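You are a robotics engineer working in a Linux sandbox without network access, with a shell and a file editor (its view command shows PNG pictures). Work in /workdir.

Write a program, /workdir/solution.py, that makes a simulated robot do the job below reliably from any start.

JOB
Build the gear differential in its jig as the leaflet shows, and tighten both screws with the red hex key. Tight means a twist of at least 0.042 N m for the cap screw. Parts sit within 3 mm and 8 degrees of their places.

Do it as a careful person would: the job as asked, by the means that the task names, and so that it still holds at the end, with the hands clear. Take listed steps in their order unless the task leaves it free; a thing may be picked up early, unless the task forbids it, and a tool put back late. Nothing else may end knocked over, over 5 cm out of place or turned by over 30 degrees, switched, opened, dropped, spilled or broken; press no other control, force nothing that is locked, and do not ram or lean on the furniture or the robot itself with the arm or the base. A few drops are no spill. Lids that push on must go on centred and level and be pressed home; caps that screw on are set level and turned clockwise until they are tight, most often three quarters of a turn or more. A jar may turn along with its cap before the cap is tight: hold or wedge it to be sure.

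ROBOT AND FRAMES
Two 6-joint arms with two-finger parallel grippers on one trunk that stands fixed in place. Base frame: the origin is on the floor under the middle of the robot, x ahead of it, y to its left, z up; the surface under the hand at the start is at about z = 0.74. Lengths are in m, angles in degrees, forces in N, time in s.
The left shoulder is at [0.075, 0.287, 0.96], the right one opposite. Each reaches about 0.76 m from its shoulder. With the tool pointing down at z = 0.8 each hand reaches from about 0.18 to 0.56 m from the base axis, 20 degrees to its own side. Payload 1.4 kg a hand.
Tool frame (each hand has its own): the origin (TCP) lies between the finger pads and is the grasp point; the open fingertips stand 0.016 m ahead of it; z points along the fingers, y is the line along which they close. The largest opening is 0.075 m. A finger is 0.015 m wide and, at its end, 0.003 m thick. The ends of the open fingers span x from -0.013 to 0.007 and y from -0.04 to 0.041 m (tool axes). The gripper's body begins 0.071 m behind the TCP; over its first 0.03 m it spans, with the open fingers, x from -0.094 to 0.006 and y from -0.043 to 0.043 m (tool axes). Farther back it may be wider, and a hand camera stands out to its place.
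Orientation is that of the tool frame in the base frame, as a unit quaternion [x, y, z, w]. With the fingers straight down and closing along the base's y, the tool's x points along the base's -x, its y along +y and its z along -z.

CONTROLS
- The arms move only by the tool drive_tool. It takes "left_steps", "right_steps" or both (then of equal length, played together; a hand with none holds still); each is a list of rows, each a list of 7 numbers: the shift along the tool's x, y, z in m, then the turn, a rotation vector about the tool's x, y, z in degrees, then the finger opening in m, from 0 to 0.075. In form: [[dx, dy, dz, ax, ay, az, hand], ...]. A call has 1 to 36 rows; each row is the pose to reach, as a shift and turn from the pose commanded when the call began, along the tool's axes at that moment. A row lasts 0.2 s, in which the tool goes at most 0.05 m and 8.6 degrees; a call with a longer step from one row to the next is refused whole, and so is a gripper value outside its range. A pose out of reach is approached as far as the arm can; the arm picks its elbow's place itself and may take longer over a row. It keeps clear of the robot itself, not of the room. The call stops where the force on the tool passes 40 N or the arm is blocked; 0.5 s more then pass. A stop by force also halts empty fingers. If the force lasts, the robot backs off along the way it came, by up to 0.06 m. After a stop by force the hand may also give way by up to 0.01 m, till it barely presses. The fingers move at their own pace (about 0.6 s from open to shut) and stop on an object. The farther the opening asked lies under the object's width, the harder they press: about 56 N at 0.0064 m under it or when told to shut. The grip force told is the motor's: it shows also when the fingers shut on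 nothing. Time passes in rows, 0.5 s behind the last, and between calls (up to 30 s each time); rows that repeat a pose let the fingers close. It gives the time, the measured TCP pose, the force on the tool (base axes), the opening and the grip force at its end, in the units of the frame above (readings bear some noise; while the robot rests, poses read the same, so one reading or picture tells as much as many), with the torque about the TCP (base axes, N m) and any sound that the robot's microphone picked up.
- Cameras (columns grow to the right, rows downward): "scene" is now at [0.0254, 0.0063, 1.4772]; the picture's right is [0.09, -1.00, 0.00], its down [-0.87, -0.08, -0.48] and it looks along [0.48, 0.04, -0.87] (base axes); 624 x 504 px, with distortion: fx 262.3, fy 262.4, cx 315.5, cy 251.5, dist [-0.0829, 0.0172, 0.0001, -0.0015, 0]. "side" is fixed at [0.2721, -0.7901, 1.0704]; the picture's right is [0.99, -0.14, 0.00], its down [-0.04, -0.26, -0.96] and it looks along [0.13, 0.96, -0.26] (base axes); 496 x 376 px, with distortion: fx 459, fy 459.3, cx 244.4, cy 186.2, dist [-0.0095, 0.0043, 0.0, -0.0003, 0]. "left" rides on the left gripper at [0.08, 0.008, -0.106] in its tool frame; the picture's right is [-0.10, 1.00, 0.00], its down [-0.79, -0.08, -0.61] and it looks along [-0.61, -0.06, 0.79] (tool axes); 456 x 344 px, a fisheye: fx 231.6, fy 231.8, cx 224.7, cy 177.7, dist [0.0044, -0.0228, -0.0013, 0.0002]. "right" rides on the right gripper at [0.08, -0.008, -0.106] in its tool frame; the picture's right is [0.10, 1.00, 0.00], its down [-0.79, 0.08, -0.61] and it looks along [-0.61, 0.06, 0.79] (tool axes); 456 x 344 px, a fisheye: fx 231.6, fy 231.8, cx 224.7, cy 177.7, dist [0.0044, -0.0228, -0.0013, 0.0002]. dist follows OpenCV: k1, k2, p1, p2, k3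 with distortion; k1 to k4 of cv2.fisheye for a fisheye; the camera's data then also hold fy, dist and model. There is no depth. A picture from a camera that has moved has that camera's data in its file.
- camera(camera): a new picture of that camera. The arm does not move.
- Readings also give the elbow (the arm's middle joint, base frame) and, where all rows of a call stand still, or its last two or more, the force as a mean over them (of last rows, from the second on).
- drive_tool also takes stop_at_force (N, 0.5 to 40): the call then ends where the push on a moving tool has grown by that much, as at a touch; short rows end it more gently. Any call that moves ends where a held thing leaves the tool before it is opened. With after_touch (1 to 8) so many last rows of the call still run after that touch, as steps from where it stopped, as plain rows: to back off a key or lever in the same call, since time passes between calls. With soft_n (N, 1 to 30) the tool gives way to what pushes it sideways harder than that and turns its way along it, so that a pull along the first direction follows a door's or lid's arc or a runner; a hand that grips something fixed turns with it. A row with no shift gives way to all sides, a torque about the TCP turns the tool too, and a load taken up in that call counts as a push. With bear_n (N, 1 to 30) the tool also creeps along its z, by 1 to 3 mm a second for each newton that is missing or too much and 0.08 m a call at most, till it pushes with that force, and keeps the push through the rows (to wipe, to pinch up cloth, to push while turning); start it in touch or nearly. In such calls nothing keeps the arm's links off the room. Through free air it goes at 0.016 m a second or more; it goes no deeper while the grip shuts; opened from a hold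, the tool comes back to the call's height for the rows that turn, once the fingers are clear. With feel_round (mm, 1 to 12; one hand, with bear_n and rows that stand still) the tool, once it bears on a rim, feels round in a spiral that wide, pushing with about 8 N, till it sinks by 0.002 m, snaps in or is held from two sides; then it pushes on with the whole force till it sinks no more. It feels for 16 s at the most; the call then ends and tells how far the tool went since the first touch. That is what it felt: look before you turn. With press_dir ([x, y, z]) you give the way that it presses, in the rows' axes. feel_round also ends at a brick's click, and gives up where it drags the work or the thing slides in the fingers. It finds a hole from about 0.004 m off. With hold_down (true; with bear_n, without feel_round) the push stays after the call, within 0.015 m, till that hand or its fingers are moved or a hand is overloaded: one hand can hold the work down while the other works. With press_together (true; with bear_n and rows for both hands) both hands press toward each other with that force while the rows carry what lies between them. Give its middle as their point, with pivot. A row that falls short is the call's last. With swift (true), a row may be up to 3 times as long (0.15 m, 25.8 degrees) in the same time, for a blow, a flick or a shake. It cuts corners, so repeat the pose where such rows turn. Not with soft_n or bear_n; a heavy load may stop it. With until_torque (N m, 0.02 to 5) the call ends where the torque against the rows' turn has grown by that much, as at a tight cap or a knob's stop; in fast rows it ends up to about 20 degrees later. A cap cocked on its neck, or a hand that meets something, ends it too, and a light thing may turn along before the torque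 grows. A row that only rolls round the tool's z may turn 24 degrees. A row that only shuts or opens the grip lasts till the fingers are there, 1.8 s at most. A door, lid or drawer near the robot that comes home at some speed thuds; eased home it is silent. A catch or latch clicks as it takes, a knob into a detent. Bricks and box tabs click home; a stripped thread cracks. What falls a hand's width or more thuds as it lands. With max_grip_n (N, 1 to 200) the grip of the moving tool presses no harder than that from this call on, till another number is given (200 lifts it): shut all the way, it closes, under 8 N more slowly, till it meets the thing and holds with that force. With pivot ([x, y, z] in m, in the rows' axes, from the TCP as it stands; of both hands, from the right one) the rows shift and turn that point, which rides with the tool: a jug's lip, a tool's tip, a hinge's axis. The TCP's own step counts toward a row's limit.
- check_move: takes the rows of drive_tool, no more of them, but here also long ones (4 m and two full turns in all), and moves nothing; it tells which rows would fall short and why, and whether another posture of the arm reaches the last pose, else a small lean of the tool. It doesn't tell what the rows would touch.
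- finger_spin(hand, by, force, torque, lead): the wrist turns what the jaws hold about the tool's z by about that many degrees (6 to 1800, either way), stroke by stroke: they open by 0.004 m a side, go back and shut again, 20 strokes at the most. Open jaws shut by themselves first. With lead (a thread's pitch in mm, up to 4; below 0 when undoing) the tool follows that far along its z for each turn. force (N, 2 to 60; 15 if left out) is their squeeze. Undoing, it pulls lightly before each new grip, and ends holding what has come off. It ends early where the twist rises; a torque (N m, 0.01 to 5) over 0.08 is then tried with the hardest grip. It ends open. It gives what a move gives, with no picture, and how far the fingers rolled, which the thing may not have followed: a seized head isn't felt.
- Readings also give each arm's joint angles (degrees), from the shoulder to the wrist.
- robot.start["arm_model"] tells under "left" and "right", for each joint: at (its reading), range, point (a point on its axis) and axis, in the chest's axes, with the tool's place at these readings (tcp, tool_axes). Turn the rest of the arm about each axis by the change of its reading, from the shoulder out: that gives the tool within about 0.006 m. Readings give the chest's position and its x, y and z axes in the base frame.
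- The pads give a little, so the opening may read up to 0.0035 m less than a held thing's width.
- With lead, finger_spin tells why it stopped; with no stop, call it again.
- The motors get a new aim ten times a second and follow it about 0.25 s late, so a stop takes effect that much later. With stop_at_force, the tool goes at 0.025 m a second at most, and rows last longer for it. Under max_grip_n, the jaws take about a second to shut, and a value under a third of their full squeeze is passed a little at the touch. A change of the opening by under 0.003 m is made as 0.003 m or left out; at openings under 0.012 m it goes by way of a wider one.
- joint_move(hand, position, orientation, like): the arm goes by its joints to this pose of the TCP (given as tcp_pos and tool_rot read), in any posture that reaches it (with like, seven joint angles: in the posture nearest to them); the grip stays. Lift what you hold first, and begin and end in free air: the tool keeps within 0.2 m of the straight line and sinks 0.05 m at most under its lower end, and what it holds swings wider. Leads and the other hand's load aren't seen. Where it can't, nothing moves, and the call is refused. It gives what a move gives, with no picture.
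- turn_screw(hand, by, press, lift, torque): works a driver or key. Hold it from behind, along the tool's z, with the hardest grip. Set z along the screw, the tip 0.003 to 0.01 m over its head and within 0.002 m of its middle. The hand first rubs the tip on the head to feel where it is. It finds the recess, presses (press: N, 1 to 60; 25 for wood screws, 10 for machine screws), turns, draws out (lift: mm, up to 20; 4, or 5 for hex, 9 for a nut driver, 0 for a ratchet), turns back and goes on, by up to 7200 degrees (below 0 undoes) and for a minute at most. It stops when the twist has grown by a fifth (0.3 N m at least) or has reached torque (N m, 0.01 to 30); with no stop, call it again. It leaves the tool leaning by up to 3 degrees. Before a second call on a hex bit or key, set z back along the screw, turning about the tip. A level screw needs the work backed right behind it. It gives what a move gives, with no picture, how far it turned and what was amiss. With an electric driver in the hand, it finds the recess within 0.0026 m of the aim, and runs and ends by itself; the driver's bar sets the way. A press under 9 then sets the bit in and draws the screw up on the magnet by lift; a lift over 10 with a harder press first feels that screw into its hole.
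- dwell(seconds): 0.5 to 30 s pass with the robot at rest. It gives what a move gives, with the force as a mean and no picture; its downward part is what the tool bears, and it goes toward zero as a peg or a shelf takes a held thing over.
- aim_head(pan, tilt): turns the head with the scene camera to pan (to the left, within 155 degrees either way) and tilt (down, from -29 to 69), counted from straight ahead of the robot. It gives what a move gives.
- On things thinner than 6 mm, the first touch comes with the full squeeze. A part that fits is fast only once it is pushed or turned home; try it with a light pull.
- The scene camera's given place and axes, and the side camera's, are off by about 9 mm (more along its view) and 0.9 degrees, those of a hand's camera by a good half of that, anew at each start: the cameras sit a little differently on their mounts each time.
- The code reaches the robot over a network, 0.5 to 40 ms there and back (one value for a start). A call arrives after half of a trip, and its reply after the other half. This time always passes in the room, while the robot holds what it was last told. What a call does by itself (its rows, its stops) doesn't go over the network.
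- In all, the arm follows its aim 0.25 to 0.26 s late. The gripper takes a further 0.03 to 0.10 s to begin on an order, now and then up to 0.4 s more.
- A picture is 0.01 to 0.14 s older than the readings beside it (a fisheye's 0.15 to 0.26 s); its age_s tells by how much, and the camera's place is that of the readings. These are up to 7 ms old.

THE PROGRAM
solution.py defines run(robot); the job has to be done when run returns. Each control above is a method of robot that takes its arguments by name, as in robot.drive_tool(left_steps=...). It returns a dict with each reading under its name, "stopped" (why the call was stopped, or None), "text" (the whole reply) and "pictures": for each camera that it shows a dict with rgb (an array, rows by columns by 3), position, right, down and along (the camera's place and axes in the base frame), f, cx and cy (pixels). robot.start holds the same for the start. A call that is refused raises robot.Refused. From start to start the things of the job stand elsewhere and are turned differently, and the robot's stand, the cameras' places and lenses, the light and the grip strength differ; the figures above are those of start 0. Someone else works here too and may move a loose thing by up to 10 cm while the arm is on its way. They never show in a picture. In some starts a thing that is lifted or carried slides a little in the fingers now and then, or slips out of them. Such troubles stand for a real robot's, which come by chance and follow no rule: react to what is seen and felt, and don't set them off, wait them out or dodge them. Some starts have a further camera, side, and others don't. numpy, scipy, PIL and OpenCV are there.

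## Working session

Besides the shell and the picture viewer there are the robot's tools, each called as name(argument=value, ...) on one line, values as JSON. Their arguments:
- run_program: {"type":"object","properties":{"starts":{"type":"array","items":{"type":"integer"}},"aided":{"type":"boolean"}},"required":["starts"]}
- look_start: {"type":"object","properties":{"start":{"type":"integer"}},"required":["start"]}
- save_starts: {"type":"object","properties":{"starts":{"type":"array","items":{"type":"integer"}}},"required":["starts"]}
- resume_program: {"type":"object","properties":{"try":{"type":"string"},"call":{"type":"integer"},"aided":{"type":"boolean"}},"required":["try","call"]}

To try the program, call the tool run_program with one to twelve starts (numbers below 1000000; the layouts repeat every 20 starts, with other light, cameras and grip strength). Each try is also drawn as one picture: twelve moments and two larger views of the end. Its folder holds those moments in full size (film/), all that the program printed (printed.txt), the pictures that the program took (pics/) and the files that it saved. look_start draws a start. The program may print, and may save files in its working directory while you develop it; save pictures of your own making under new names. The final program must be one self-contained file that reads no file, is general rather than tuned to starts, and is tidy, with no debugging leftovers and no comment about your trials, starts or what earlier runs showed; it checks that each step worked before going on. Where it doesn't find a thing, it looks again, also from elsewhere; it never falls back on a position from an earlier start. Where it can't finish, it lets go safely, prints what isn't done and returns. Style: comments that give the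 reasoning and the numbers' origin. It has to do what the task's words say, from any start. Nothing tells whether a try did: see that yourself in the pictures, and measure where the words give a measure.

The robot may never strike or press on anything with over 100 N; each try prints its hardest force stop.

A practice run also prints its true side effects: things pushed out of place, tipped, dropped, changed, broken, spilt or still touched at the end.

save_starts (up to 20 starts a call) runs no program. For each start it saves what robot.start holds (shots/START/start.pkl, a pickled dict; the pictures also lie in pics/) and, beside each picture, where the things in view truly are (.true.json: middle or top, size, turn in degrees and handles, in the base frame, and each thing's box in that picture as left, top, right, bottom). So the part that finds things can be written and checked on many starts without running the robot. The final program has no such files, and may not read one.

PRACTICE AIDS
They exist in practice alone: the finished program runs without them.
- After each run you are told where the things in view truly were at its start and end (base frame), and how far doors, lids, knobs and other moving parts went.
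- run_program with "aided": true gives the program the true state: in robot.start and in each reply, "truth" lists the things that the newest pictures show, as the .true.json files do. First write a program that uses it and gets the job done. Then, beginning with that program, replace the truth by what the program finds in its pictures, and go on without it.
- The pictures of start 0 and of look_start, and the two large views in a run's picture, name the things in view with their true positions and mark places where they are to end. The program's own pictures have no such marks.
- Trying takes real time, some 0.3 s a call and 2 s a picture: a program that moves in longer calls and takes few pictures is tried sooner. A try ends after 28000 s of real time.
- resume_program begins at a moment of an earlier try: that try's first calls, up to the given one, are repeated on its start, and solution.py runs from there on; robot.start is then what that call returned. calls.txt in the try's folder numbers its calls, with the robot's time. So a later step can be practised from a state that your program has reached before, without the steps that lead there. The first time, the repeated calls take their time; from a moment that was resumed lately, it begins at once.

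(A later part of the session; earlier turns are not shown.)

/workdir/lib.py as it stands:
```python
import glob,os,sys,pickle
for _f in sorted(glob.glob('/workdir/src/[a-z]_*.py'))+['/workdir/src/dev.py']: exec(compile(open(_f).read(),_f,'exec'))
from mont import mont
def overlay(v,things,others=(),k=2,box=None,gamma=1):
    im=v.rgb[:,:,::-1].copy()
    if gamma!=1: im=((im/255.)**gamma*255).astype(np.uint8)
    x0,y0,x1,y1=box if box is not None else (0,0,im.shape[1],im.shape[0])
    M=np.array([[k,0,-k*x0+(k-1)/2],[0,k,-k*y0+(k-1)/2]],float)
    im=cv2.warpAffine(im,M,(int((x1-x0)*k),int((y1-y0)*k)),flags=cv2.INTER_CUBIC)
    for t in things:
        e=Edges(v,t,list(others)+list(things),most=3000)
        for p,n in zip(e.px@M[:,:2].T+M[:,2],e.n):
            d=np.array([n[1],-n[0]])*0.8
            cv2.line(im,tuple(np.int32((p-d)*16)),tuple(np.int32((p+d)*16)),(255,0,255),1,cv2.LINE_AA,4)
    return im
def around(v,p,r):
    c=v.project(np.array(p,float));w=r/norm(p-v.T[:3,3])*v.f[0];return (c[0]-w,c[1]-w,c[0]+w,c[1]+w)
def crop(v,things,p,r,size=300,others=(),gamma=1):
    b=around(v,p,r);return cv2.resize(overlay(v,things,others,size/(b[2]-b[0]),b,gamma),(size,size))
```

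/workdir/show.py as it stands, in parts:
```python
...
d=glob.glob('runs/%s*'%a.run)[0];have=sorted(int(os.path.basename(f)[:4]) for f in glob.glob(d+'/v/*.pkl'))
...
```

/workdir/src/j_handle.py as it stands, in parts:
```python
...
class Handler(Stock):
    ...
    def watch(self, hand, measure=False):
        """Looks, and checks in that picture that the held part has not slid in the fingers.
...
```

```bash
cd /workdir && cat > ks.sh <<'EOF'
awk '/CHECKPOINT second screw/{f=1} f' runs/$1/out.txt | grep -vE "settle|^ look|spot|pose |watch.*[^P]$|route" | sed -E 's/\[[^]]*\] \[[^]]*\]$//; s/ +/ /g; s/ ex -?[0-9.]+//; s/ total [0-9]+//' | tr '\n' ' ' | sed 's/ stroke /\n#/g; s/hover \[[^]]*\]//g; s/lag //g; s/  */ /g' | cut -c1-${W:-330}
EOF
bash ks.sh 033_start66 | head -32
```

```text
=== CHECKPOINT second screw call 693 t 1150.9 real 2026 cpu 151 MB 293 THING key found 0.80 [ 511.2 -150.4 793.1] tilt 0 yaw 87 | truth [-1.2 -0.6 1.9] tilt 0 yaw -93 plan key left 7.09 [-37. 71. 42. 23. 46. 38.] [-37. 70. 41. 25. 46. 38.] 0.029 lean 60 [ 0. 0. -4.] to [ 501. -133. 758.] tilt 0 gripped 0.0131 [-0.1 0.6 -0.4 -0.9
#0 miss 0 start 215 aim [-0.4 0.6 -0.2] touch [-0.3 -0.2 -2.7] 194 [-0.5 0.7 -3.7] 0.71 in 174 [-1.1 0.4 -4.1] 0.60 in 134 [-1.1 0.2 -4.5] 0.59 in 94 [-0.5 0.1 -4.1] 0.68 in 90 [-0.3 -0.1 -4.4] 0.47 in truth [('cap', 0.814, 115.0, 0), ('red', 0.868, -88.0, 1)] 
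#1 miss 0 start 211 aim [-0.4 -0.8 -0.6] touch [-0.6 -0.2 -1.5] 191 [-2.3 2.6 -0.9] 0.60 
#2 miss 1 start 172 aim [-0.3 -0.7 -0.6] touch [-0.4 0.1 -1.5] 154 [ 0.6 1.2 -2.4] 0.63 in 114 [ 0.1 0.3 -3.8] 0.65 in 90 [ 0.4 0.2 -4. ] 0.53 in truth [('cap', 0.814, 53.0, 0), ('red', 0.868, -88.0, 1)] 
#3 miss 0 start 212 aim [-0.2 -1.8 -0.8] touch [-3.5 0.6 -8.9] 192 [-3.9 1.9 -8.4] 0.28 
#4 miss 1 start 172 aim [-0.1 -2. -0.8] touch [-0.7 -0.4 -1.6] 154 [ 1.3 1.6 -2.9] 0.79 in 134 [ 0.6 1.3 -4. ] 0.77 in 114 [ 0.2 1.5 -3.7] 0.71 in 94 [ 0.3 1.5 -3.7] 0.61 in 90 [-0.2 -0.5 -3.6] 0.16 in truth [('cap', 0.814, -7.0, 0), ('red', 0.868, -88.0, 2)] 
#5 miss 0 start 211 aim [-0.3 -2.1 -0.8] touch [-4.8 0.9 -8.7] 191 [-6.2 3.5 -8.4] 0.36 
#6 miss 1 start 171 aim [-0.1 -2.1 -0.9] touch [-0.1 0.2 -1.4] 155 [ 1.4 2.3 -1.7] 0.71 
#7 miss 2 start 195 aim [ 0.1 -2.4 -0.9] touch [-4.9 1.8 -9. ] 176 [-6. 4.3 -8.5] 0.67 
#8 miss 3 start 157 aim [-0.2 -2.4 -0.9] touch [-0.5 0.1 -1.5] 136 [ 1.6 1.4 -3.3] 0.59 in 96 [ 0.7 1.2 -3.6] 0.69 in 90 [ 0.6 1.3 -3.5] 0.48 in truth [('cap', 0.814, -64.0, 0), ('red', 0.868, -88.0, 2)] 
#9 miss 0 start 211 aim [-0.2 -2.4 -0.8] touch [-5.1 1.1 -8.6] 192 [-9.2 5.2 -8.4] 0.71 
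#10 miss 1 start 172 aim [ 0. -2.6 -0.8] touch [-5.1 2.2 -8.6] 154 [-3.6 4.5 -8.4] 1.01 
#11 miss 2 start 195 aim [ 0.1 -2.9 -0.8] touch [-6. 2.6 -8.5] 176 [-7. 5.2 -8.4] 0.48 
#12 miss 3 start 156 aim [-0.1 -3. -0.8] touch [-1.1 0.3 -1.4] 137 [ 1. 1.3 -1.1] 0.34 117 [ 1.6 1.3 -2.9] 0.43 in 90 [ 0.6 0.9 -3.3] 0.18 in truth [('cap', 0.814, -112.0, 0), ('red', 0.867, -88.0, 2)] 
#13 miss 0 start 211 aim [-0. -3.1 -0.7] touch [-4.8 0.1 -8.5] 191 [-7.3 2.6 -8.2] 0.33 
#14 miss 1 start 171 aim [ 0.5 -3.2 -0.7] touch [-5.6 2.4 -8.5] 152 [-4.6 3.6 -8.8] 0.60 
#15 miss 2 start 193 aim [ 0.5 -3.3 -0.7] touch [-5. 2.1 -8.5] 172 [-5.7 4.9 -8.1] 0.57 
#16 miss 3 start 213 aim [ 0.6 -3.2 -0.7] touch [-4.2 -0.2 -8.5] 194 [-6.4 2.2 -8.2] 0.36 
#17 miss 4 start 174 aim [ 0.8 -3.3 -0.8] touch [-1.3 -0.3 -1.4] 155 [ 1.1 0.7 -0.9] 0.64 135 [ 1.9 1.6 -3.5] 0.59 
#18 miss 5 start 176 aim [ 0.7 -3.2 -0.8] touch [-4.5 2.5 -8.4] 156 [-4.2 5.2 -7.8] 0.65 
#19 miss 6 start 197 aim [ 0.8 -3.4 -0.8] touch [-4.4 1.6 -8.5] 176 [-5. 2.8 -8.1] 0.42 observed [-2.6 0.9 -0.6 0.4 1.2 -0.1] at point [-2.6 0.9 -0.6] 
#20 miss 7 start 156 aim [ 0.7 -3.9 -0.8] touch [-0.7 0.7 -2. ] 136 [ 2.6 1.9 -1.7] 0.60 
#21 miss 8 start 177 aim [ 1. -3.6 -0.8] touch [-0.9 0.4 -1.6] 156 [-0.8 3.6 -1.2] 0.77 
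#22 miss 9 start 197 aim [ 0.9 -3.5 -0.8] touch [-3.9 1.9 -9.2] 178 [-3.9 3.1 -8.7] 0.27 
#23 miss 10 start 158 aim [ 0.5 -3.6 -0.8] touch [-1.9 -0.2 -1.8] 138 [-0.3 2. -2.8] 0.51 in 98 [-0.5 1.9 -4.1] 0.68 in 90 [-0.4 1.8 -4. ] 0.45 in truth [('cap', 0.814, 173.0, 0), ('red', 0.867, -88.0, 2)] 
#24 miss 0 start 211 aim [-0.1 -1.7 -1. ] touch [-0.5 0.2 -1.4] 191 [-8.6 6.9 -8.1] 0.32 
#25 miss 1 start 171 aim [ 0.4 -2.1 -1. ] touch [-1.1 -0.6 -1.5] 151 [-0.7 1.8 -1.5] 0.77 
#26 miss 2 start 191 aim [ 0.5 -2. -1. ] touch [-0.4 0.6 -1.6] 171 [-0.3 1.5 -1.2] 0.42 151 [ 0.2 3.6 -1.5] 0.77 
#27 miss 3 start 192 aim [ 0.6 -2.1 -1. ] touch [-1.1 0.1 -1.7] 171 [-1.4 1.9 -1.1] 0.69 
#28 miss 4 start 211 aim [ 0.8 -1.8 -1. ] touch [-3.5 0.7 -8.7] 192 [-4.6 3.7 -8.4] 0.53 
#29 miss 5 start 173 aim [ 0.7 -2. -1. ] touch [-0.3 0.4 -1.9] 156 [ 1.3 3.2 -1.1] 0.79 
#30 miss 6 start 197 aim [ 0.7 -2. -1. ] touch [-0.3 0.5 -1.6] 176 [-0.3 2.5 -1.1] 0.61 observed [-1.6 0.8 -0.3 0.4 0.8 0. ] at point [-1.6 0.8 -0.3] 
```

```bash
cd /workdir && cat show.py | head -30; awk '/CHECKPOINT second screw/{f=1} f' runs/033_start61/out.txt | grep -E "^ look|stroke" | cut -c1-120 | sed -n 10,60p | awk '{printf "%s %s %s; ", $1,$2,$3}'; echo; awk '/CHECKPOINT second screw/{f=1} f' runs/033_start66/out.txt | grep -E "^ look|stroke" | cut -c1-120 | sed -n 10,50p | awk '{printf "%s %s %s; ", $1,$2,$3}'
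```

```text
"""show.py run ids|all|a-b [-r radius_mm (0: whole picture)] [-n no overlay] [-s size] [-c cols] [-t thing]"""
from lib import *
import argparse
a=argparse.ArgumentParser();a.add_argument('run');a.add_argument('ids',nargs='*');a.add_argument('-r',type=float,default=45);a.add_argument('-n',action='store_true')
a.add_argument('-s',type=int,default=320);a.add_argument('-c',type=int,default=4);a.add_argument('-t');a.add_argument('-o',default='view/a.png');a.add_argument('-b',action='store_true');a.add_argument('-g',type=float,default=0.8);a.add_argument('-z',type=float,default=0);a=a.parse_args()
d=glob.glob('runs/%s*'%a.run)[0];have=sorted(int(os.path.basename(f)[:4]) for f in glob.glob(d+'/v/*.pkl'))
ids=[]
for s in a.ids or ['0-99999']:
    lo,hi=(s.split('-')*2)[:2];ids+=[i for i in have if int(lo)<=i<=int(hi)]
ims=[]
for i in ids:
    v,th,wanted,tool=dev_load(d+'/v/%04d.pkl'%i);T={t.name:t for t in th}
    for plain in([True,False] if a.b else [a.n]):
        draw=[] if plain else th+v.own[:1]+[t for t in v.own if 'fingers' in t.name]
        if a.r==0: im=overlay(v,draw,k=a.s/320,box=(0,0,456,270),gamma=a.g)
        else:
            n=a.t or (wanted[0] if wanted else 'jig');im=crop(v,draw,(T[n].centre() if n in T else T['jig'].centre())+a.z*1e-3*Z,a.r*1e-3,a.s,gamma=a.g)
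        cv2.putText(im,str(i),(3,14),0,0.5,(0,0,255),1);ims.append(im)
mont(ims,a.o,1,a.c);print(ids)
look 637 right; look 639 right; look 641 left; look 642 right; look 645 right; look 654 right; stroke 0 miss; look 665 right; look 673 right; stroke 1 miss; look 680 right; look 683 right; stroke 2 miss; look 695 right; look 697 right; stroke 3 miss; look 706 right; look 714 right; stroke 4 miss; look 725 right; look 730 right; stroke 5 miss; look 745 right; look 749 right; stroke 6 miss; look 758 right; look 759 right; look 760 right; look 765 right; stroke 7 miss; look 771 right; look 774 right; stroke 8 miss; look 783 right; look 788 right; stroke 9 miss; look 800 right; look 803 right; look 806 right; stroke 10 miss; look 820 right; look 824 right; stroke 11 miss; look 835 right; look 838 right; stroke 12 miss; look 851 right; look 859 right; stroke 13 miss; look 873 right; look 877 right; 
look 721 left; look 723 left; look 725 right; look 726 left; look 729 left; look 734 left; stroke 0 miss; look 742 left; look 745 left; look 752 left; stroke 1 miss; look 761 left; look 770 left; stroke 2 miss; look 776 left; look 779 left; look 786 left; stroke 3 miss; look 798 left; look 807 left; stroke 4 miss; look 816 left; look 819 left; look 826 left; stroke 5 miss; look 833 left; look 838 left; stroke 6 miss; look 844 left; look 846 left; stroke 7 miss; look 852 left; look 860 left; stroke 8 miss; look 867 left; look 870 left; look 875 left; stroke 9 miss; look 881 left; look 886 left; stroke 10 miss; 
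```

```bash
cd /workdir && python3 show.py 033_start61 654 673 824 877 -r 22 -t "first screw" -z 12 -b -s 280 -c 8 -o view/a1.png; python3 show.py 033_start66 734 742 752 770 -r 22 -t "first screw" -z 12 -b -s 280 -c 8 -o view/a2.png; python3 show.py 033_start61 654 641 -r 0 -s 390 -c 2 -o view/a3.png -n; python3 show.py 033_start66 734 725 -r 0 -s 390 -c 2 -o view/a4.png -n; python3 -c "
import cv2,numpy as np
a=[cv2.imread('view/a%d.png'%i) for i in (1,2,3,4)]
a=[cv2.resize(x,(1800,int(x.shape[0]*1800/x.shape[1]))) for x in a[:2]+[np.hstack(a[2:])]]
cv2.imwrite('view/a.png',np.vstack(a))"
```

```text
[654, 673, 824, 877]
[734, 742, 752, 770]
[654, 641]
[734, 725]
```

View /workdir/view/a.png

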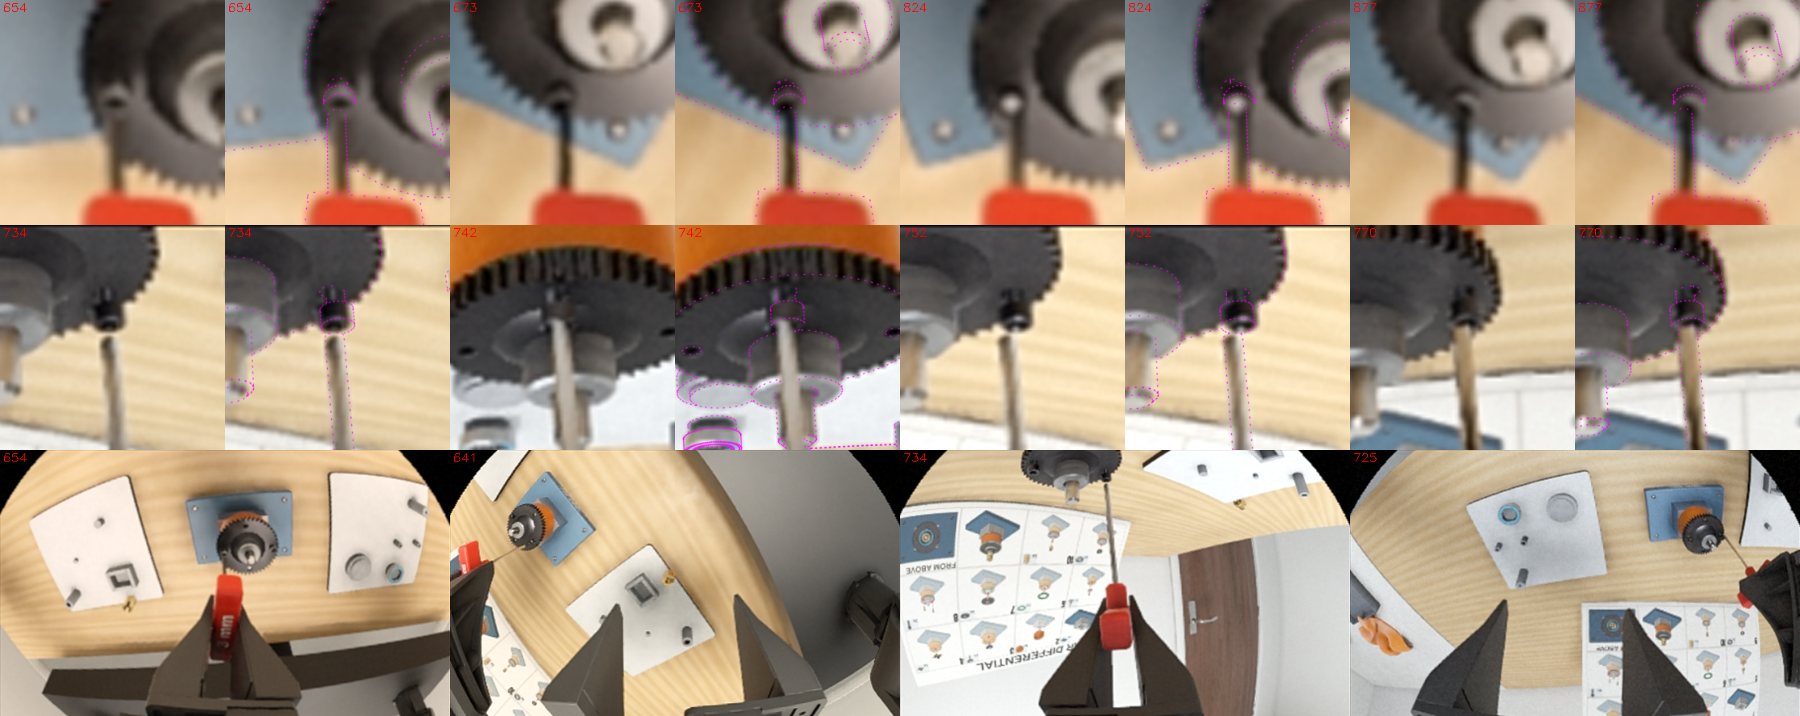

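```bash
cd /workdir && wc -l src/*.py && cat src/a_base.py src/b_shape.py src/c_models.py
```

```text
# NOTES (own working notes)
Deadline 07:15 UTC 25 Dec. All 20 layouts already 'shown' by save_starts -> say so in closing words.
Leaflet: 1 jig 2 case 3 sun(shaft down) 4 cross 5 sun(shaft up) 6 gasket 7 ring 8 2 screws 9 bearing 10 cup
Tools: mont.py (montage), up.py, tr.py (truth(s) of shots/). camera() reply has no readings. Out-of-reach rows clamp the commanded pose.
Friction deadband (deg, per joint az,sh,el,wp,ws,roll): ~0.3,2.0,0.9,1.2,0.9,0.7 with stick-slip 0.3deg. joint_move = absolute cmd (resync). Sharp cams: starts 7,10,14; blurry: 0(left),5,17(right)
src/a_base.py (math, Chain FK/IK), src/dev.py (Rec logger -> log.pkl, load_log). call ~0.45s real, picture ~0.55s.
Pictures right after a move are STALE (arm still moving): need ~0.4-0.5 s extra hold/dwell. Link-vs-motor backlash only ~+-0.1deg. Pulses (1 row, amp 1.4-2x band, from centred cmd) give 0.1-0.5deg steps (slope ~0.45); azimuth needs static edge drive. Dither leaves 0.1-0.5deg.
   140 src/a_base.py
   203 src/b_shape.py
    71 src/c_models.py
   222 src/d_view.py
   100 src/dev.py
   218 src/e_world.py
   211 src/f_motion.py
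   228 src/g_cell.py
   328 src/h_find.py
   128 src/i_stock.py
   312 src/j_handle.py
   179 src/k_fit.py
   189 src/l_key.py
  2529 total
import collections
import itertools
import math

import numpy as np
import cv2
from scipy.spatial.transform import Rotation

RAD = math.pi / 180
X, Y, Z = np.eye(3)
norm = np.linalg.norm


def unit(v):
    v = np.asarray(v, float)
    return v / (norm(v, axis=-1, keepdims=True) + 1e-12)


def rot(v):
    """Rotation matrix of a rotation vector in radians."""
    return cv2.Rodrigues(np.asarray(v, float))[0]


def rotvec(R):
    return Rotation.from_matrix(R[:3, :3]).as_rotvec()


def frame(p=(0, 0, 0), R=None):
    T = np.eye(4)
    T[:3, 3] = p
    if R is not None:
        T[:3, :3] = R
    return T


def inv(T):
    return frame(-T[:3, :3].T @ T[:3, 3], T[:3, :3].T)


def apply(T, pts):
    return np.asarray(pts, float) @ T[:3, :3].T + T[:3, 3]


def rx(a):
    c, s = math.cos(a), math.sin(a)
    return np.array([[1, 0, 0], [0, c, -s], [0, s, c]])


def ry(a):
    c, s = math.cos(a), math.sin(a)
    return np.array([[c, 0, s], [0, 1, 0], [-s, 0, c]])


def rz(a):
    c, s = math.cos(a), math.sin(a)
    return np.array([[c, -s, 0], [s, c, 0], [0, 0, 1]])


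def wrap(a, period=2 * math.pi):
    return (a + period / 2) % period - period / 2


def nudge(T, d):
    """T shifted by d[:3] and turned about its own origin by d[3:], in the outer axes."""
    return frame(T[:3, 3] + d[:3], rot(d[3:6]) @ T[:3, :3])


def gap(A, B):
    """The d for which nudge(B, d) is A."""
    return np.r_[A[:3, 3] - B[:3, 3], rotvec(A[:3, :3] @ B[:3, :3].T)]


class Chain:
    """Kinematics of one arm, with the link lengths taken from the robot's arm model.

    Joint vectors are in radians and mirrored for the left arm, so both arms share one set of
    formulas: azimuth, shoulder, elbow, wrist pitch, wrist swing (0 is straight) and roll.
    """

    def __init__(self, start, hand):
        m = start["arm_model"][hand]
        P, A = np.array(m["point"]), np.array(m["axis"])
        self.sign = np.array([1, 1, 1, 1, 1, 1] if A[0][2] > 0 else [-1, 1, 1, 1, -1, -1], float)
        self.base = np.array([P[0][0], P[0][1], P[1][2]]) + np.round(start["chest position"], 3)
        wrist = P[5] + A[5] * np.linalg.lstsq(np.c_[A[5], -A[6]], P[6] - P[5], rcond=None)[0][0]
        self.l = np.round([norm((P[1] - P[0])[:2]), norm(P[3] - P[1]), norm(P[4] - P[3]), norm(wrist - P[4])], 4)
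        self.tip = np.array(m["tool_axes"]) @ (np.array(m["tcp"]) - wrist)
        fore = P[4] - P[3]
        self.crank = (m["at"][1] + m["at"][3]) * RAD - math.atan2(norm(fore[:2]), fore[2])
        ends = np.array([self.joints(e) for e in np.array(m["range"]).T])
        self.lo, self.hi = ends.min(0), ends.max(0)
        self.hi[0] = 73 * RAD  # swung farther inward, the forearm would meet the trunk

    def joints(self, reading):
        q = np.array(reading, float)[[0, 1, 3, 4, 5, 6]]
        q[4] -= 90
        return q * self.sign * RAD

    def reading(self, q):
        q = q / self.sign / RAD
        return [q[0], q[1], 0.0, q[2], q[3], q[4] + 90, q[5]]

    def links(self, q):
        """The tool's frame, and a point on and the direction of each joint's axis."""
        R1 = rz(q[0])
        out, side = R1[:, 0], R1[:, 1]
        pts = [self.base, self.base + self.l[0] * out]
        for length, a in zip(self.l[1:], (q[1], q[1] + q[2] - self.crank, q[1] + q[2] + q[3])):
            pts.append(pts[-1] + length * (math.sin(a) * out + math.cos(a) * Z))
        R4 = R1 @ ry(q[1] + q[2] + q[3])
        R = R4 @ rx(q[4]) @ rz(q[5])
        return (frame(pts[4] + R @ self.tip, R), np.array(pts + [pts[4]]),
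                np.array([Z, side, side, side, R4[:, 0], R[:, 2]]))

    def fk(self, q):
        return self.links(q)[0]

    def jacobian(self, q):
        T, pts, axes = self.links(q)
        return np.vstack([np.cross(axes, T[:3, 3] - pts).T, axes.T])

    def ik(self, T):
        """Elbow-up joints for the tool frame T (limits unchecked), or None beyond the arm's length."""
        R = T[:3, :3]
        w = T[:3, 3] - R @ self.tip - self.base
        az = math.atan2(w[1], w[0])
        S = rz(-az) @ R
        swing = -math.asin(max(-1, min(1, S[1, 2])))
        pitch = math.atan2(S[0, 2], S[2, 2]) % (2 * math.pi)
        roll = math.atan2(S[1, 0], S[1, 1])
        u = math.hypot(w[0], w[1]) - self.l[0] - self.l[3] * math.sin(pitch)
        v = w[2] - self.l[3] * math.cos(pitch)
        a, b = self.l[1:3]
        c = (u * u + v * v - a * a - b * b) / (2 * a * b)
        if abs(c) >= 1:
            return None
        bend = math.acos(c)
        q2 = math.atan2(u, v) - math.atan2(b * math.sin(bend), a + b * c)
        q3 = bend + self.crank
        return np.array([az, q2, q3, pitch - q2 - q3, swing, roll])


# ---------------------------------------------------------------------------- solid models

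MM = 0.001
# Typical picture colours of an upward face, when the table's wood is scaled to WOOD.
WOOD = (215, 183, 133)
PAINT = dict(wood=WOOD, white=(208, 208, 208), black=(28, 28, 28), dark=(58, 58, 62), finger=(55, 55, 55),
             grey=(160, 160, 164), shade=(85, 85, 90), steel=(170, 170, 172), blue=(98, 134, 168),
             navy=(35, 55, 80), orange=(235, 125, 30), rust=(185, 75, 8), hole=(70, 30, 8), brass=(190, 150, 65),
             gold=(185, 135, 35), green=(95, 175, 120), cyan=(110, 175, 205), red=(235, 65, 50))


class Cone:
    """A cylinder or frustum (mm) from z0 to z1 along the z of the frame `at`; `cut` removes material."""

    def __init__(self, paint, z0, z1, r0, r1=None, at=None, cut=False, edges=True):
        self.paint, self.cut, self.edges = paint, cut, edges
        self.z, self.r = np.array([z0, z1]) * MM, np.array([r0, r0 if r1 is None else r1]) * MM
        self.T = np.eye(4) if at is None else at
        self.slope = (self.r[1] - self.r[0]) / (self.z[1] - self.z[0])

    def distance(self, pts):
        p = (pts - self.T[:3, 3]) @ self.T[:3, :3]
        side = np.hypot(p[..., 0], p[..., 1]) - self.r[0] - self.slope * (p[..., 2] - self.z[0])
        return np.maximum(side / math.hypot(1, self.slope), np.maximum(self.z[0] - p[..., 2], p[..., 2] - self.z[1]))

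    def creases(self, step):
        for z, r in zip(self.z, self.r):
            n = 4 * max(2, round(r * math.pi / 2 / step))
            a = (np.arange(n) + 0.5) * 2 * math.pi / n
            yield (apply(self.T, np.c_[r * np.cos(a), r * np.sin(a), z + 0 * a]),
                   np.c_[-np.sin(a), np.cos(a), 0 * a] @ self.T[:3, :3].T)

    def limbs(self, eye, step):
        """Points on, and directions of, the two lines that outline the mantle as seen from `eye`."""
        e = (eye - self.T[:3, 3]) @ self.T[:3, :3]
        c = (self.r[0] + self.slope * (e[2] - self.z[0])) / (math.hypot(e[0], e[1]) + 1e-9)
        if abs(c) < 0.97:
            for s in (-1, 1):
                a = math.atan2(e[1], e[0]) + s * math.acos(c)
                yield along(*apply(self.T, np.c_[self.r * math.cos(a), self.r * math.sin(a), self.z]), step)

    def span(self, eye, rays):
        """Where the rays enter and leave."""
        o, d = (eye - self.T[:3, 3]) @ self.T[:3, :3], self.T[:3, :3].T @ rays.T
        dz = d[2] + 1e-12
        s0, s1 = (self.z[0] - o[2]) / dz, (self.z[1] - o[2]) / dz
        r, dr = self.r[0] + self.slope * (o[2] - self.z[0]), self.slope * dz
        a = d[0] ** 2 + d[1] ** 2 - dr ** 2 + 1e-14
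        b = o[0] * d[0] + o[1] * d[1] - r * dr
        disc = b * b - a * (o[0] ** 2 + o[1] ** 2 - r * r)
        root = np.sqrt(np.maximum(disc, 0))
        t0, t1 = (-b - root) / a, (-b + root) / a
        t0, t1 = np.where((a < 0) & (dr < 0), -9.0, t0), np.where((a < 0) & (dr > 0), 9.0, t1)
        return np.where(disc < 0, 9.0, np.maximum(t0, np.minimum(s0, s1))), np.minimum(t1, np.maximum(s0, s1))

    def normal(self, pts):
        p = (pts - self.T[:3, 3]) @ self.T[:3, :3]
        n = unit(p * [1, 1, 0]) - self.slope * Z
        n[p[:, 2] < self.z[0] + 1e-6], n[p[:, 2] > self.z[1] - 1e-6] = -Z, Z
        return unit(n) @ self.T[:3, :3].T


class Block:
    """A convex body with eight corners (mm): two quadrilaterals, joined corner to corner."""

    FACES = ((0, 1, 2, 3), (4, 5, 6, 7), (0, 1, 5, 4), (1, 2, 6, 5), (2, 3, 7, 6), (3, 0, 4, 7))
    EDGES = ((0, 1), (1, 2), (2, 3), (3, 0), (4, 5), (5, 6), (6, 7), (7, 4), (0, 4), (1, 5), (2, 6), (3, 7))

    def __init__(self, paint, corners, at=None, cut=False, edges=True):
        self.paint, self.cut, self.edges = paint, cut, edges
        self.v = apply(np.eye(4) if at is None else at, np.array(corners) * MM)
        f = self.v[np.array(self.FACES)]
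        n = unit(np.cross(f[:, 2] - f[:, 0], f[:, 3] - f[:, 1]) * 1e6)
        self.n = n * np.sign(((f.mean(1) - self.v.mean(0)) * n).sum(1))[:, None]
        self.d = (f.mean(1) * self.n).sum(1)

    def distance(self, pts):
        return (pts @ self.n.T - self.d).max(-1)

    def creases(self, step):
        return (along(self.v[i], self.v[j], step) for i, j in self.EDGES)

    def limbs(self, eye, step):
        return ()

    def span(self, eye, rays):
        speed = self.n @ rays.T + 1e-12
        t = (self.d - self.n @ eye)[:, None] / speed
        return np.where(speed < 0, t, -9.0).max(0), np.where(speed > 0, t, 9.0).min(0)

    def normal(self, pts):
        return self.n[(pts @ self.n.T - self.d).argmax(1)]


def along(a, b, step):
    n = max(1, round(norm(b - a) / step))
    return a + (b - a) * ((np.arange(n) + 0.5) / n)[:, None], np.tile(unit(b - a), (n, 1))


def box(paint, z0, z1, wx, wy, **more):
    return Block(paint, [(sx * wx / 2, sy * wy / 2, z) for z in (z0, z1)
                         for sx, sy in ((-1, -1), (1, -1), (1, 1), (-1, 1))], **more)


def spot(x, y, z=0, turn=0):
    """The frame at (x, y, z) mm in axes turned about z by `turn` degrees."""
    return frame(rz(turn * RAD) @ np.array([x, y, z]) * MM, rz(turn * RAD))


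class Shape:
    """Convex pieces laid over one another in order; a later piece overrides the earlier ones."""

    def __init__(self, pieces, step):
        self.pieces, self.step = pieces, step * MM
        self.solid = np.array([not p.cut for p in pieces])
        self.colour = np.array([PAINT[p.paint] for p in pieces], float)
        found = [(pts, tan, np.full(len(pts), i)) for i, p in enumerate(pieces) for pts, tan in p.creases(self.step)]
        pts, tan, owner = (np.concatenate(a) for a in zip(*found))
        hull = pts[self.solid[owner]]
        self.lo, self.hi = hull.min(0), hull.max(0)
        self.mid = (self.lo + self.hi) / 2
        self.radius = norm(hull - self.mid, axis=1).max() + self.step
        # A piece's edge is an edge of the whole only where there is both air and material round it.
        u = unit(np.cross(tan, [0.31, 0.53, 0.79]))
        v = np.cross(tan, u)
        filled = sum(self.distance(pts + 1e-4 * (math.cos(a) * u + math.sin(a) * v)) < 0 for a in np.arange(12) * 0.524)
        keep = (filled > 0) & (filled < 12) & np.array([p.edges for p in pieces])[owner]
        self.pts, self.tan, self.owner = pts[keep], tan[keep], owner[keep]
        self.skin = pts[(filled > 0) & (filled < 12)]

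    def distance(self, pts):
        """About how far the points are from the surface (negative inside)."""
        d = np.full(pts.shape[:-1], 9.0)
        for p in self.pieces:
            d = np.maximum(d, -p.distance(pts)) if p.cut else np.minimum(d, p.distance(pts))
        return d

    def outline(self, eye):
        found = [(pts, tan, np.full(len(pts), i)) for i, p in enumerate(self.pieces) if p.edges and not p.cut
                 for pts, tan in p.limbs(eye, self.step)]
        return [np.concatenate(a) for a in zip((self.pts, self.tan, self.owner), *found)]

    def cast(self, eye, rays):
        """The distance to the first surface along each ray (9 for a miss), and that surface's piece."""
        spans = np.array([p.span(eye, rays) for p in self.pieces])
        t0, t1 = spans[:, 0], spans[:, 1]
        t = np.where(t0 < t1, np.where(self.solid[:, None], t0, t1), 9.0)
        t[t < 0] = 9.0
        if not self.solid.all():
            inside, probe = np.zeros(t.shape, bool), t + 2e-6
            for j, solid in enumerate(self.solid):
                hit = (t0[j] < probe) & (probe < t1[j])
                inside = inside | hit if solid else inside & ~hit
            t[~inside] = 9.0
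        return t.min(0), t.argmin(0)

    def normals(self, pts, piece):
        n = np.zeros_like(pts)
        for i in np.unique(piece):
            n[piece == i] = self.pieces[i].normal(pts[piece == i]) * (1 if self.solid[i] else -1)
        return n


class Thing:
    """A shape at a place."""

    def __init__(self, name, shape, T=None):
        self.name, self.shape, self.T = name, shape, T

    def at(self, T):
        return Thing(self.name, self.shape, T)

    def distance(self, pts):
        return self.shape.distance((pts - self.T[:3, 3]) @ self.T[:3, :3])

    def centre(self):
        return apply(self.T, self.shape.mid)


TABLE = 0.74


def trace(things, eye, rays):
    """Depth, expected colour and index of the thing (-1 for the table) that each ray meets."""
    depth = np.where(rays[:, 2] < -0.02, (TABLE - eye[2]) / np.minimum(rays[:, 2], -0.02), 8.0)
    colour, which = np.tile(np.array(WOOD, float), (len(rays), 1)), np.full(len(rays), -1)
    for k, thing in enumerate(things):
        shape, R = thing.shape, thing.T[:3, :3]
        to = thing.centre() - eye
        near = np.flatnonzero(rays @ to > math.sqrt(to @ to - shape.radius ** 2) if norm(to) > shape.radius
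                              else np.ones(len(rays)))
        if len(near):
            o, d = (eye - thing.T[:3, 3]) @ R, rays[near] @ R
            t, piece = shape.cast(o, d)
            hit = t < depth[near]
            near, t, piece = near[hit], t[hit], piece[hit]
            # The light comes from above: walls look about two thirds as bright as tops.
            up = shape.normals(o + t[:, None] * d[hit], piece) @ R[2]
            depth[near], which[near] = t, k
            colour[near] = shape.colour[piece] * (0.68 + 0.32 * np.maximum(up, -0.5))[:, None]
    return depth, colour, which


def plate():
    return [box("black", 0, 7.8, 179, 179), box("white", 7.8, 7.85, 179, 179)]


def tube(x, y, top, outer, inner=0):
    at = spot(x, y)
    return [Cone("grey", 7.8, top, outer, at=at)] + [Cone("black", 9, top, inner, at=at, cut=True)] * (inner > 0)


def bolt_circle(paint, z0, z1, r, angles, cut=True):
    return [Cone(paint, z0, z1, r, at=spot(PITCH / MM, 0, 0, a), cut=cut) for a in angles]


def planet(turn):
    at = frame(R=rz(turn * RAD) @ ry(90 * RAD))
    return [Cone("steel", 5, 24.5, 2, at=at), Cone("gold", 7.8, 13.9, 3.2, 7.2, at=at)]


# The kit's dimensions in mm, measured in close pictures. Each part's z is its axis, upward as it is built in;
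# the jig and the boards have the base's axes when they stand square to the robot.
PITCH = 22.4 * MM  # radius of the circle of screw holes and dowels
KEY_TUBE = (55, -48)
SHAPES = {
    "jig": Shape([box("blue", 0, 15.2, 83, 118.8), box("grey", 15.2, 42.8, 42.9, 50.6),
                  box("shade", 15.2, 42.8, 20.2, 28.3, cut=True)], 2.5),
    "gear board": Shape(plate() + [box("grey", 7.8, 22.9, 31.3, 39.4, at=spot(-42.1, -42.1)),
                                   box("shade", 7.9, 22.9, 20.4, 28.6, at=spot(-42.1, -42.1), cut=True)]
                        + tube(-55.2, 55, 38.6, 8.4, 4.5) + tube(42, -38, 19.4, 5.5) + tube(0, 25, 13, 3.6), 3),
    "flange board": Shape(plate() + tube(*KEY_TUBE, 43.4, 7.9, 2.2) + tube(-8.1, -22, 22.6, 4.75, 2.4)
                          + tube(-8.1, -66, 22.6, 4.75, 2.4)
                          + [Cone("dark", 7.8, 16.5, 21.4, at=spot(-45, 45)), Cone("grey", 16.5, 19.3, 15.6, at=spot(-45, 45)),
                             Cone("dark", 7.8, 16, 13.4, at=spot(-58, -25)), Cone("shade", 16, 19.1, 8.6, at=spot(-58, -25))], 3),
    "case": Shape([box("orange", 0, 14.5, 27.6, 19.6), Cone("orange", 14.5, 38.3, 27),
                   Cone("rust", 19.5, 38.3, 17.5, cut=True), Cone("hole", 0, 19.5, 4.4, cut=True)]
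                  + [box("rust", 29.5, 38.3, 50.8, 5.2, at=spot(0, 0, 0, a), cut=True) for a in (45, 135)]
                  + bolt_circle("hole", 28, 38.3, 2.4, (0, 180)) + bolt_circle("steel", 38.3, 44, 1.75, (90, 270), False), 1.5),
    "sun": Shape([Cone("steel", 0, 1, 3, 4), Cone("steel", 1, 29.8, 4), Cone("grey", 29.8, 34.1, 14),
                  Cone("grey", 34.1, 38, 14, 7.2)], 1.2),
    "cross": Shape([box("dark", -3.6, 3.6, 10, 10)] + sum((planet(a) for a in (0, 90, 180, 270)), []), 1.2),
    "gasket": Shape([Cone("green", 0, 1.5, 27.1), Cone("green", 0, 1.5, 17.3, cut=True)]
                    + bolt_circle("hole", 0, 1.5, 2.1, (0, 90, 180, 270)), 1.5),
    "ring": Shape([Cone("dark", 0, 7.2, 28.8), Cone("dark", 7.2, 9.9, 17, 12), Cone("grey", 9.9, 21, 9.7),
                   Cone("black", 0, 21, 4.4, cut=True)] + bolt_circle("black", 0, 7.2, 2.1, (0, 90, 180, 270)), 1.5),
    "bearing": Shape([Cone("steel", 0, 8, 15.9), Cone("cyan", 7.9, 8.02, 14.9), Cone("steel", 7.9, 8.04, 11.7),
                      Cone("shade", 0, 8.04, 10.5, cut=True)], 1.2),
    "cup": Shape([Cone("brass", 0, 22, 8), Cone("hole", 0, 22, 4.3, cut=True), box("hole", 13, 22, 17, 4.8, cut=True)], 1),
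    "screw": Shape([Cone("black", 0, 14, 1.7), Cone("dark", 14, 18, 3.1)], 0.8),
    "key": Shape([Cone("steel", 0, 65, 1.75), Cone("red", 65, 78.4, 5.8), box("red", 78.4, 94, 54.5, 13.2)], 1.5),
}
# The key is the one part that stands high, so its room is kept clear until it has been found.
KEY_ROOM = Shape([Cone("red", 8, 104, 30, at=spot(*KEY_TUBE))], 6)
# A finger's cross-sections from its tip back: tool z, back edge (x), inner and outer face (y from the gap).
FINGER = ((16, -6, 0, 2.7), (-10.3, -29.2, 0.8, 7.6), (-48.3, -62.8, 3.6, 23), (-54, -76, 3.8, 26.6))
FINGER_FRONT = 5.9


def finger_shape(opening, wider=None):
    """Both fingers at an opening, or all that they sweep from there to a wider one."""
    a, b = opening / MM / 2, (wider or opening) / MM / 2
    cuts = [[[(x, s * y, z) for x, y in ((FINGER_FRONT, a + inner), (FINGER_FRONT, b + outer), (back, b + outer), (back, a + inner))]
             for z, back, inner, outer in FINGER] for s in (1, -1)]
    return Shape([Block("finger", c[i] + c[i + 1]) for c in cuts for i in range(3)], 1.5)


# The rest of the hand, a little oversize: slide rails, wrist motors, and the camera on its stalk.
PALM = Shape([box("finger", -101, -54, 102, 128, at=spot(-44, 0)), Cone("finger", -205, -101, 40, at=spot(-44, 0)),
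              box("finger", -140, -112, 110, 30, at=spot(30, 0))], 6)
LENS = Shape([box("finger", -34, 3, 50, 50)], 6)
SHAPES["open"] = finger_shape(0.075)
```

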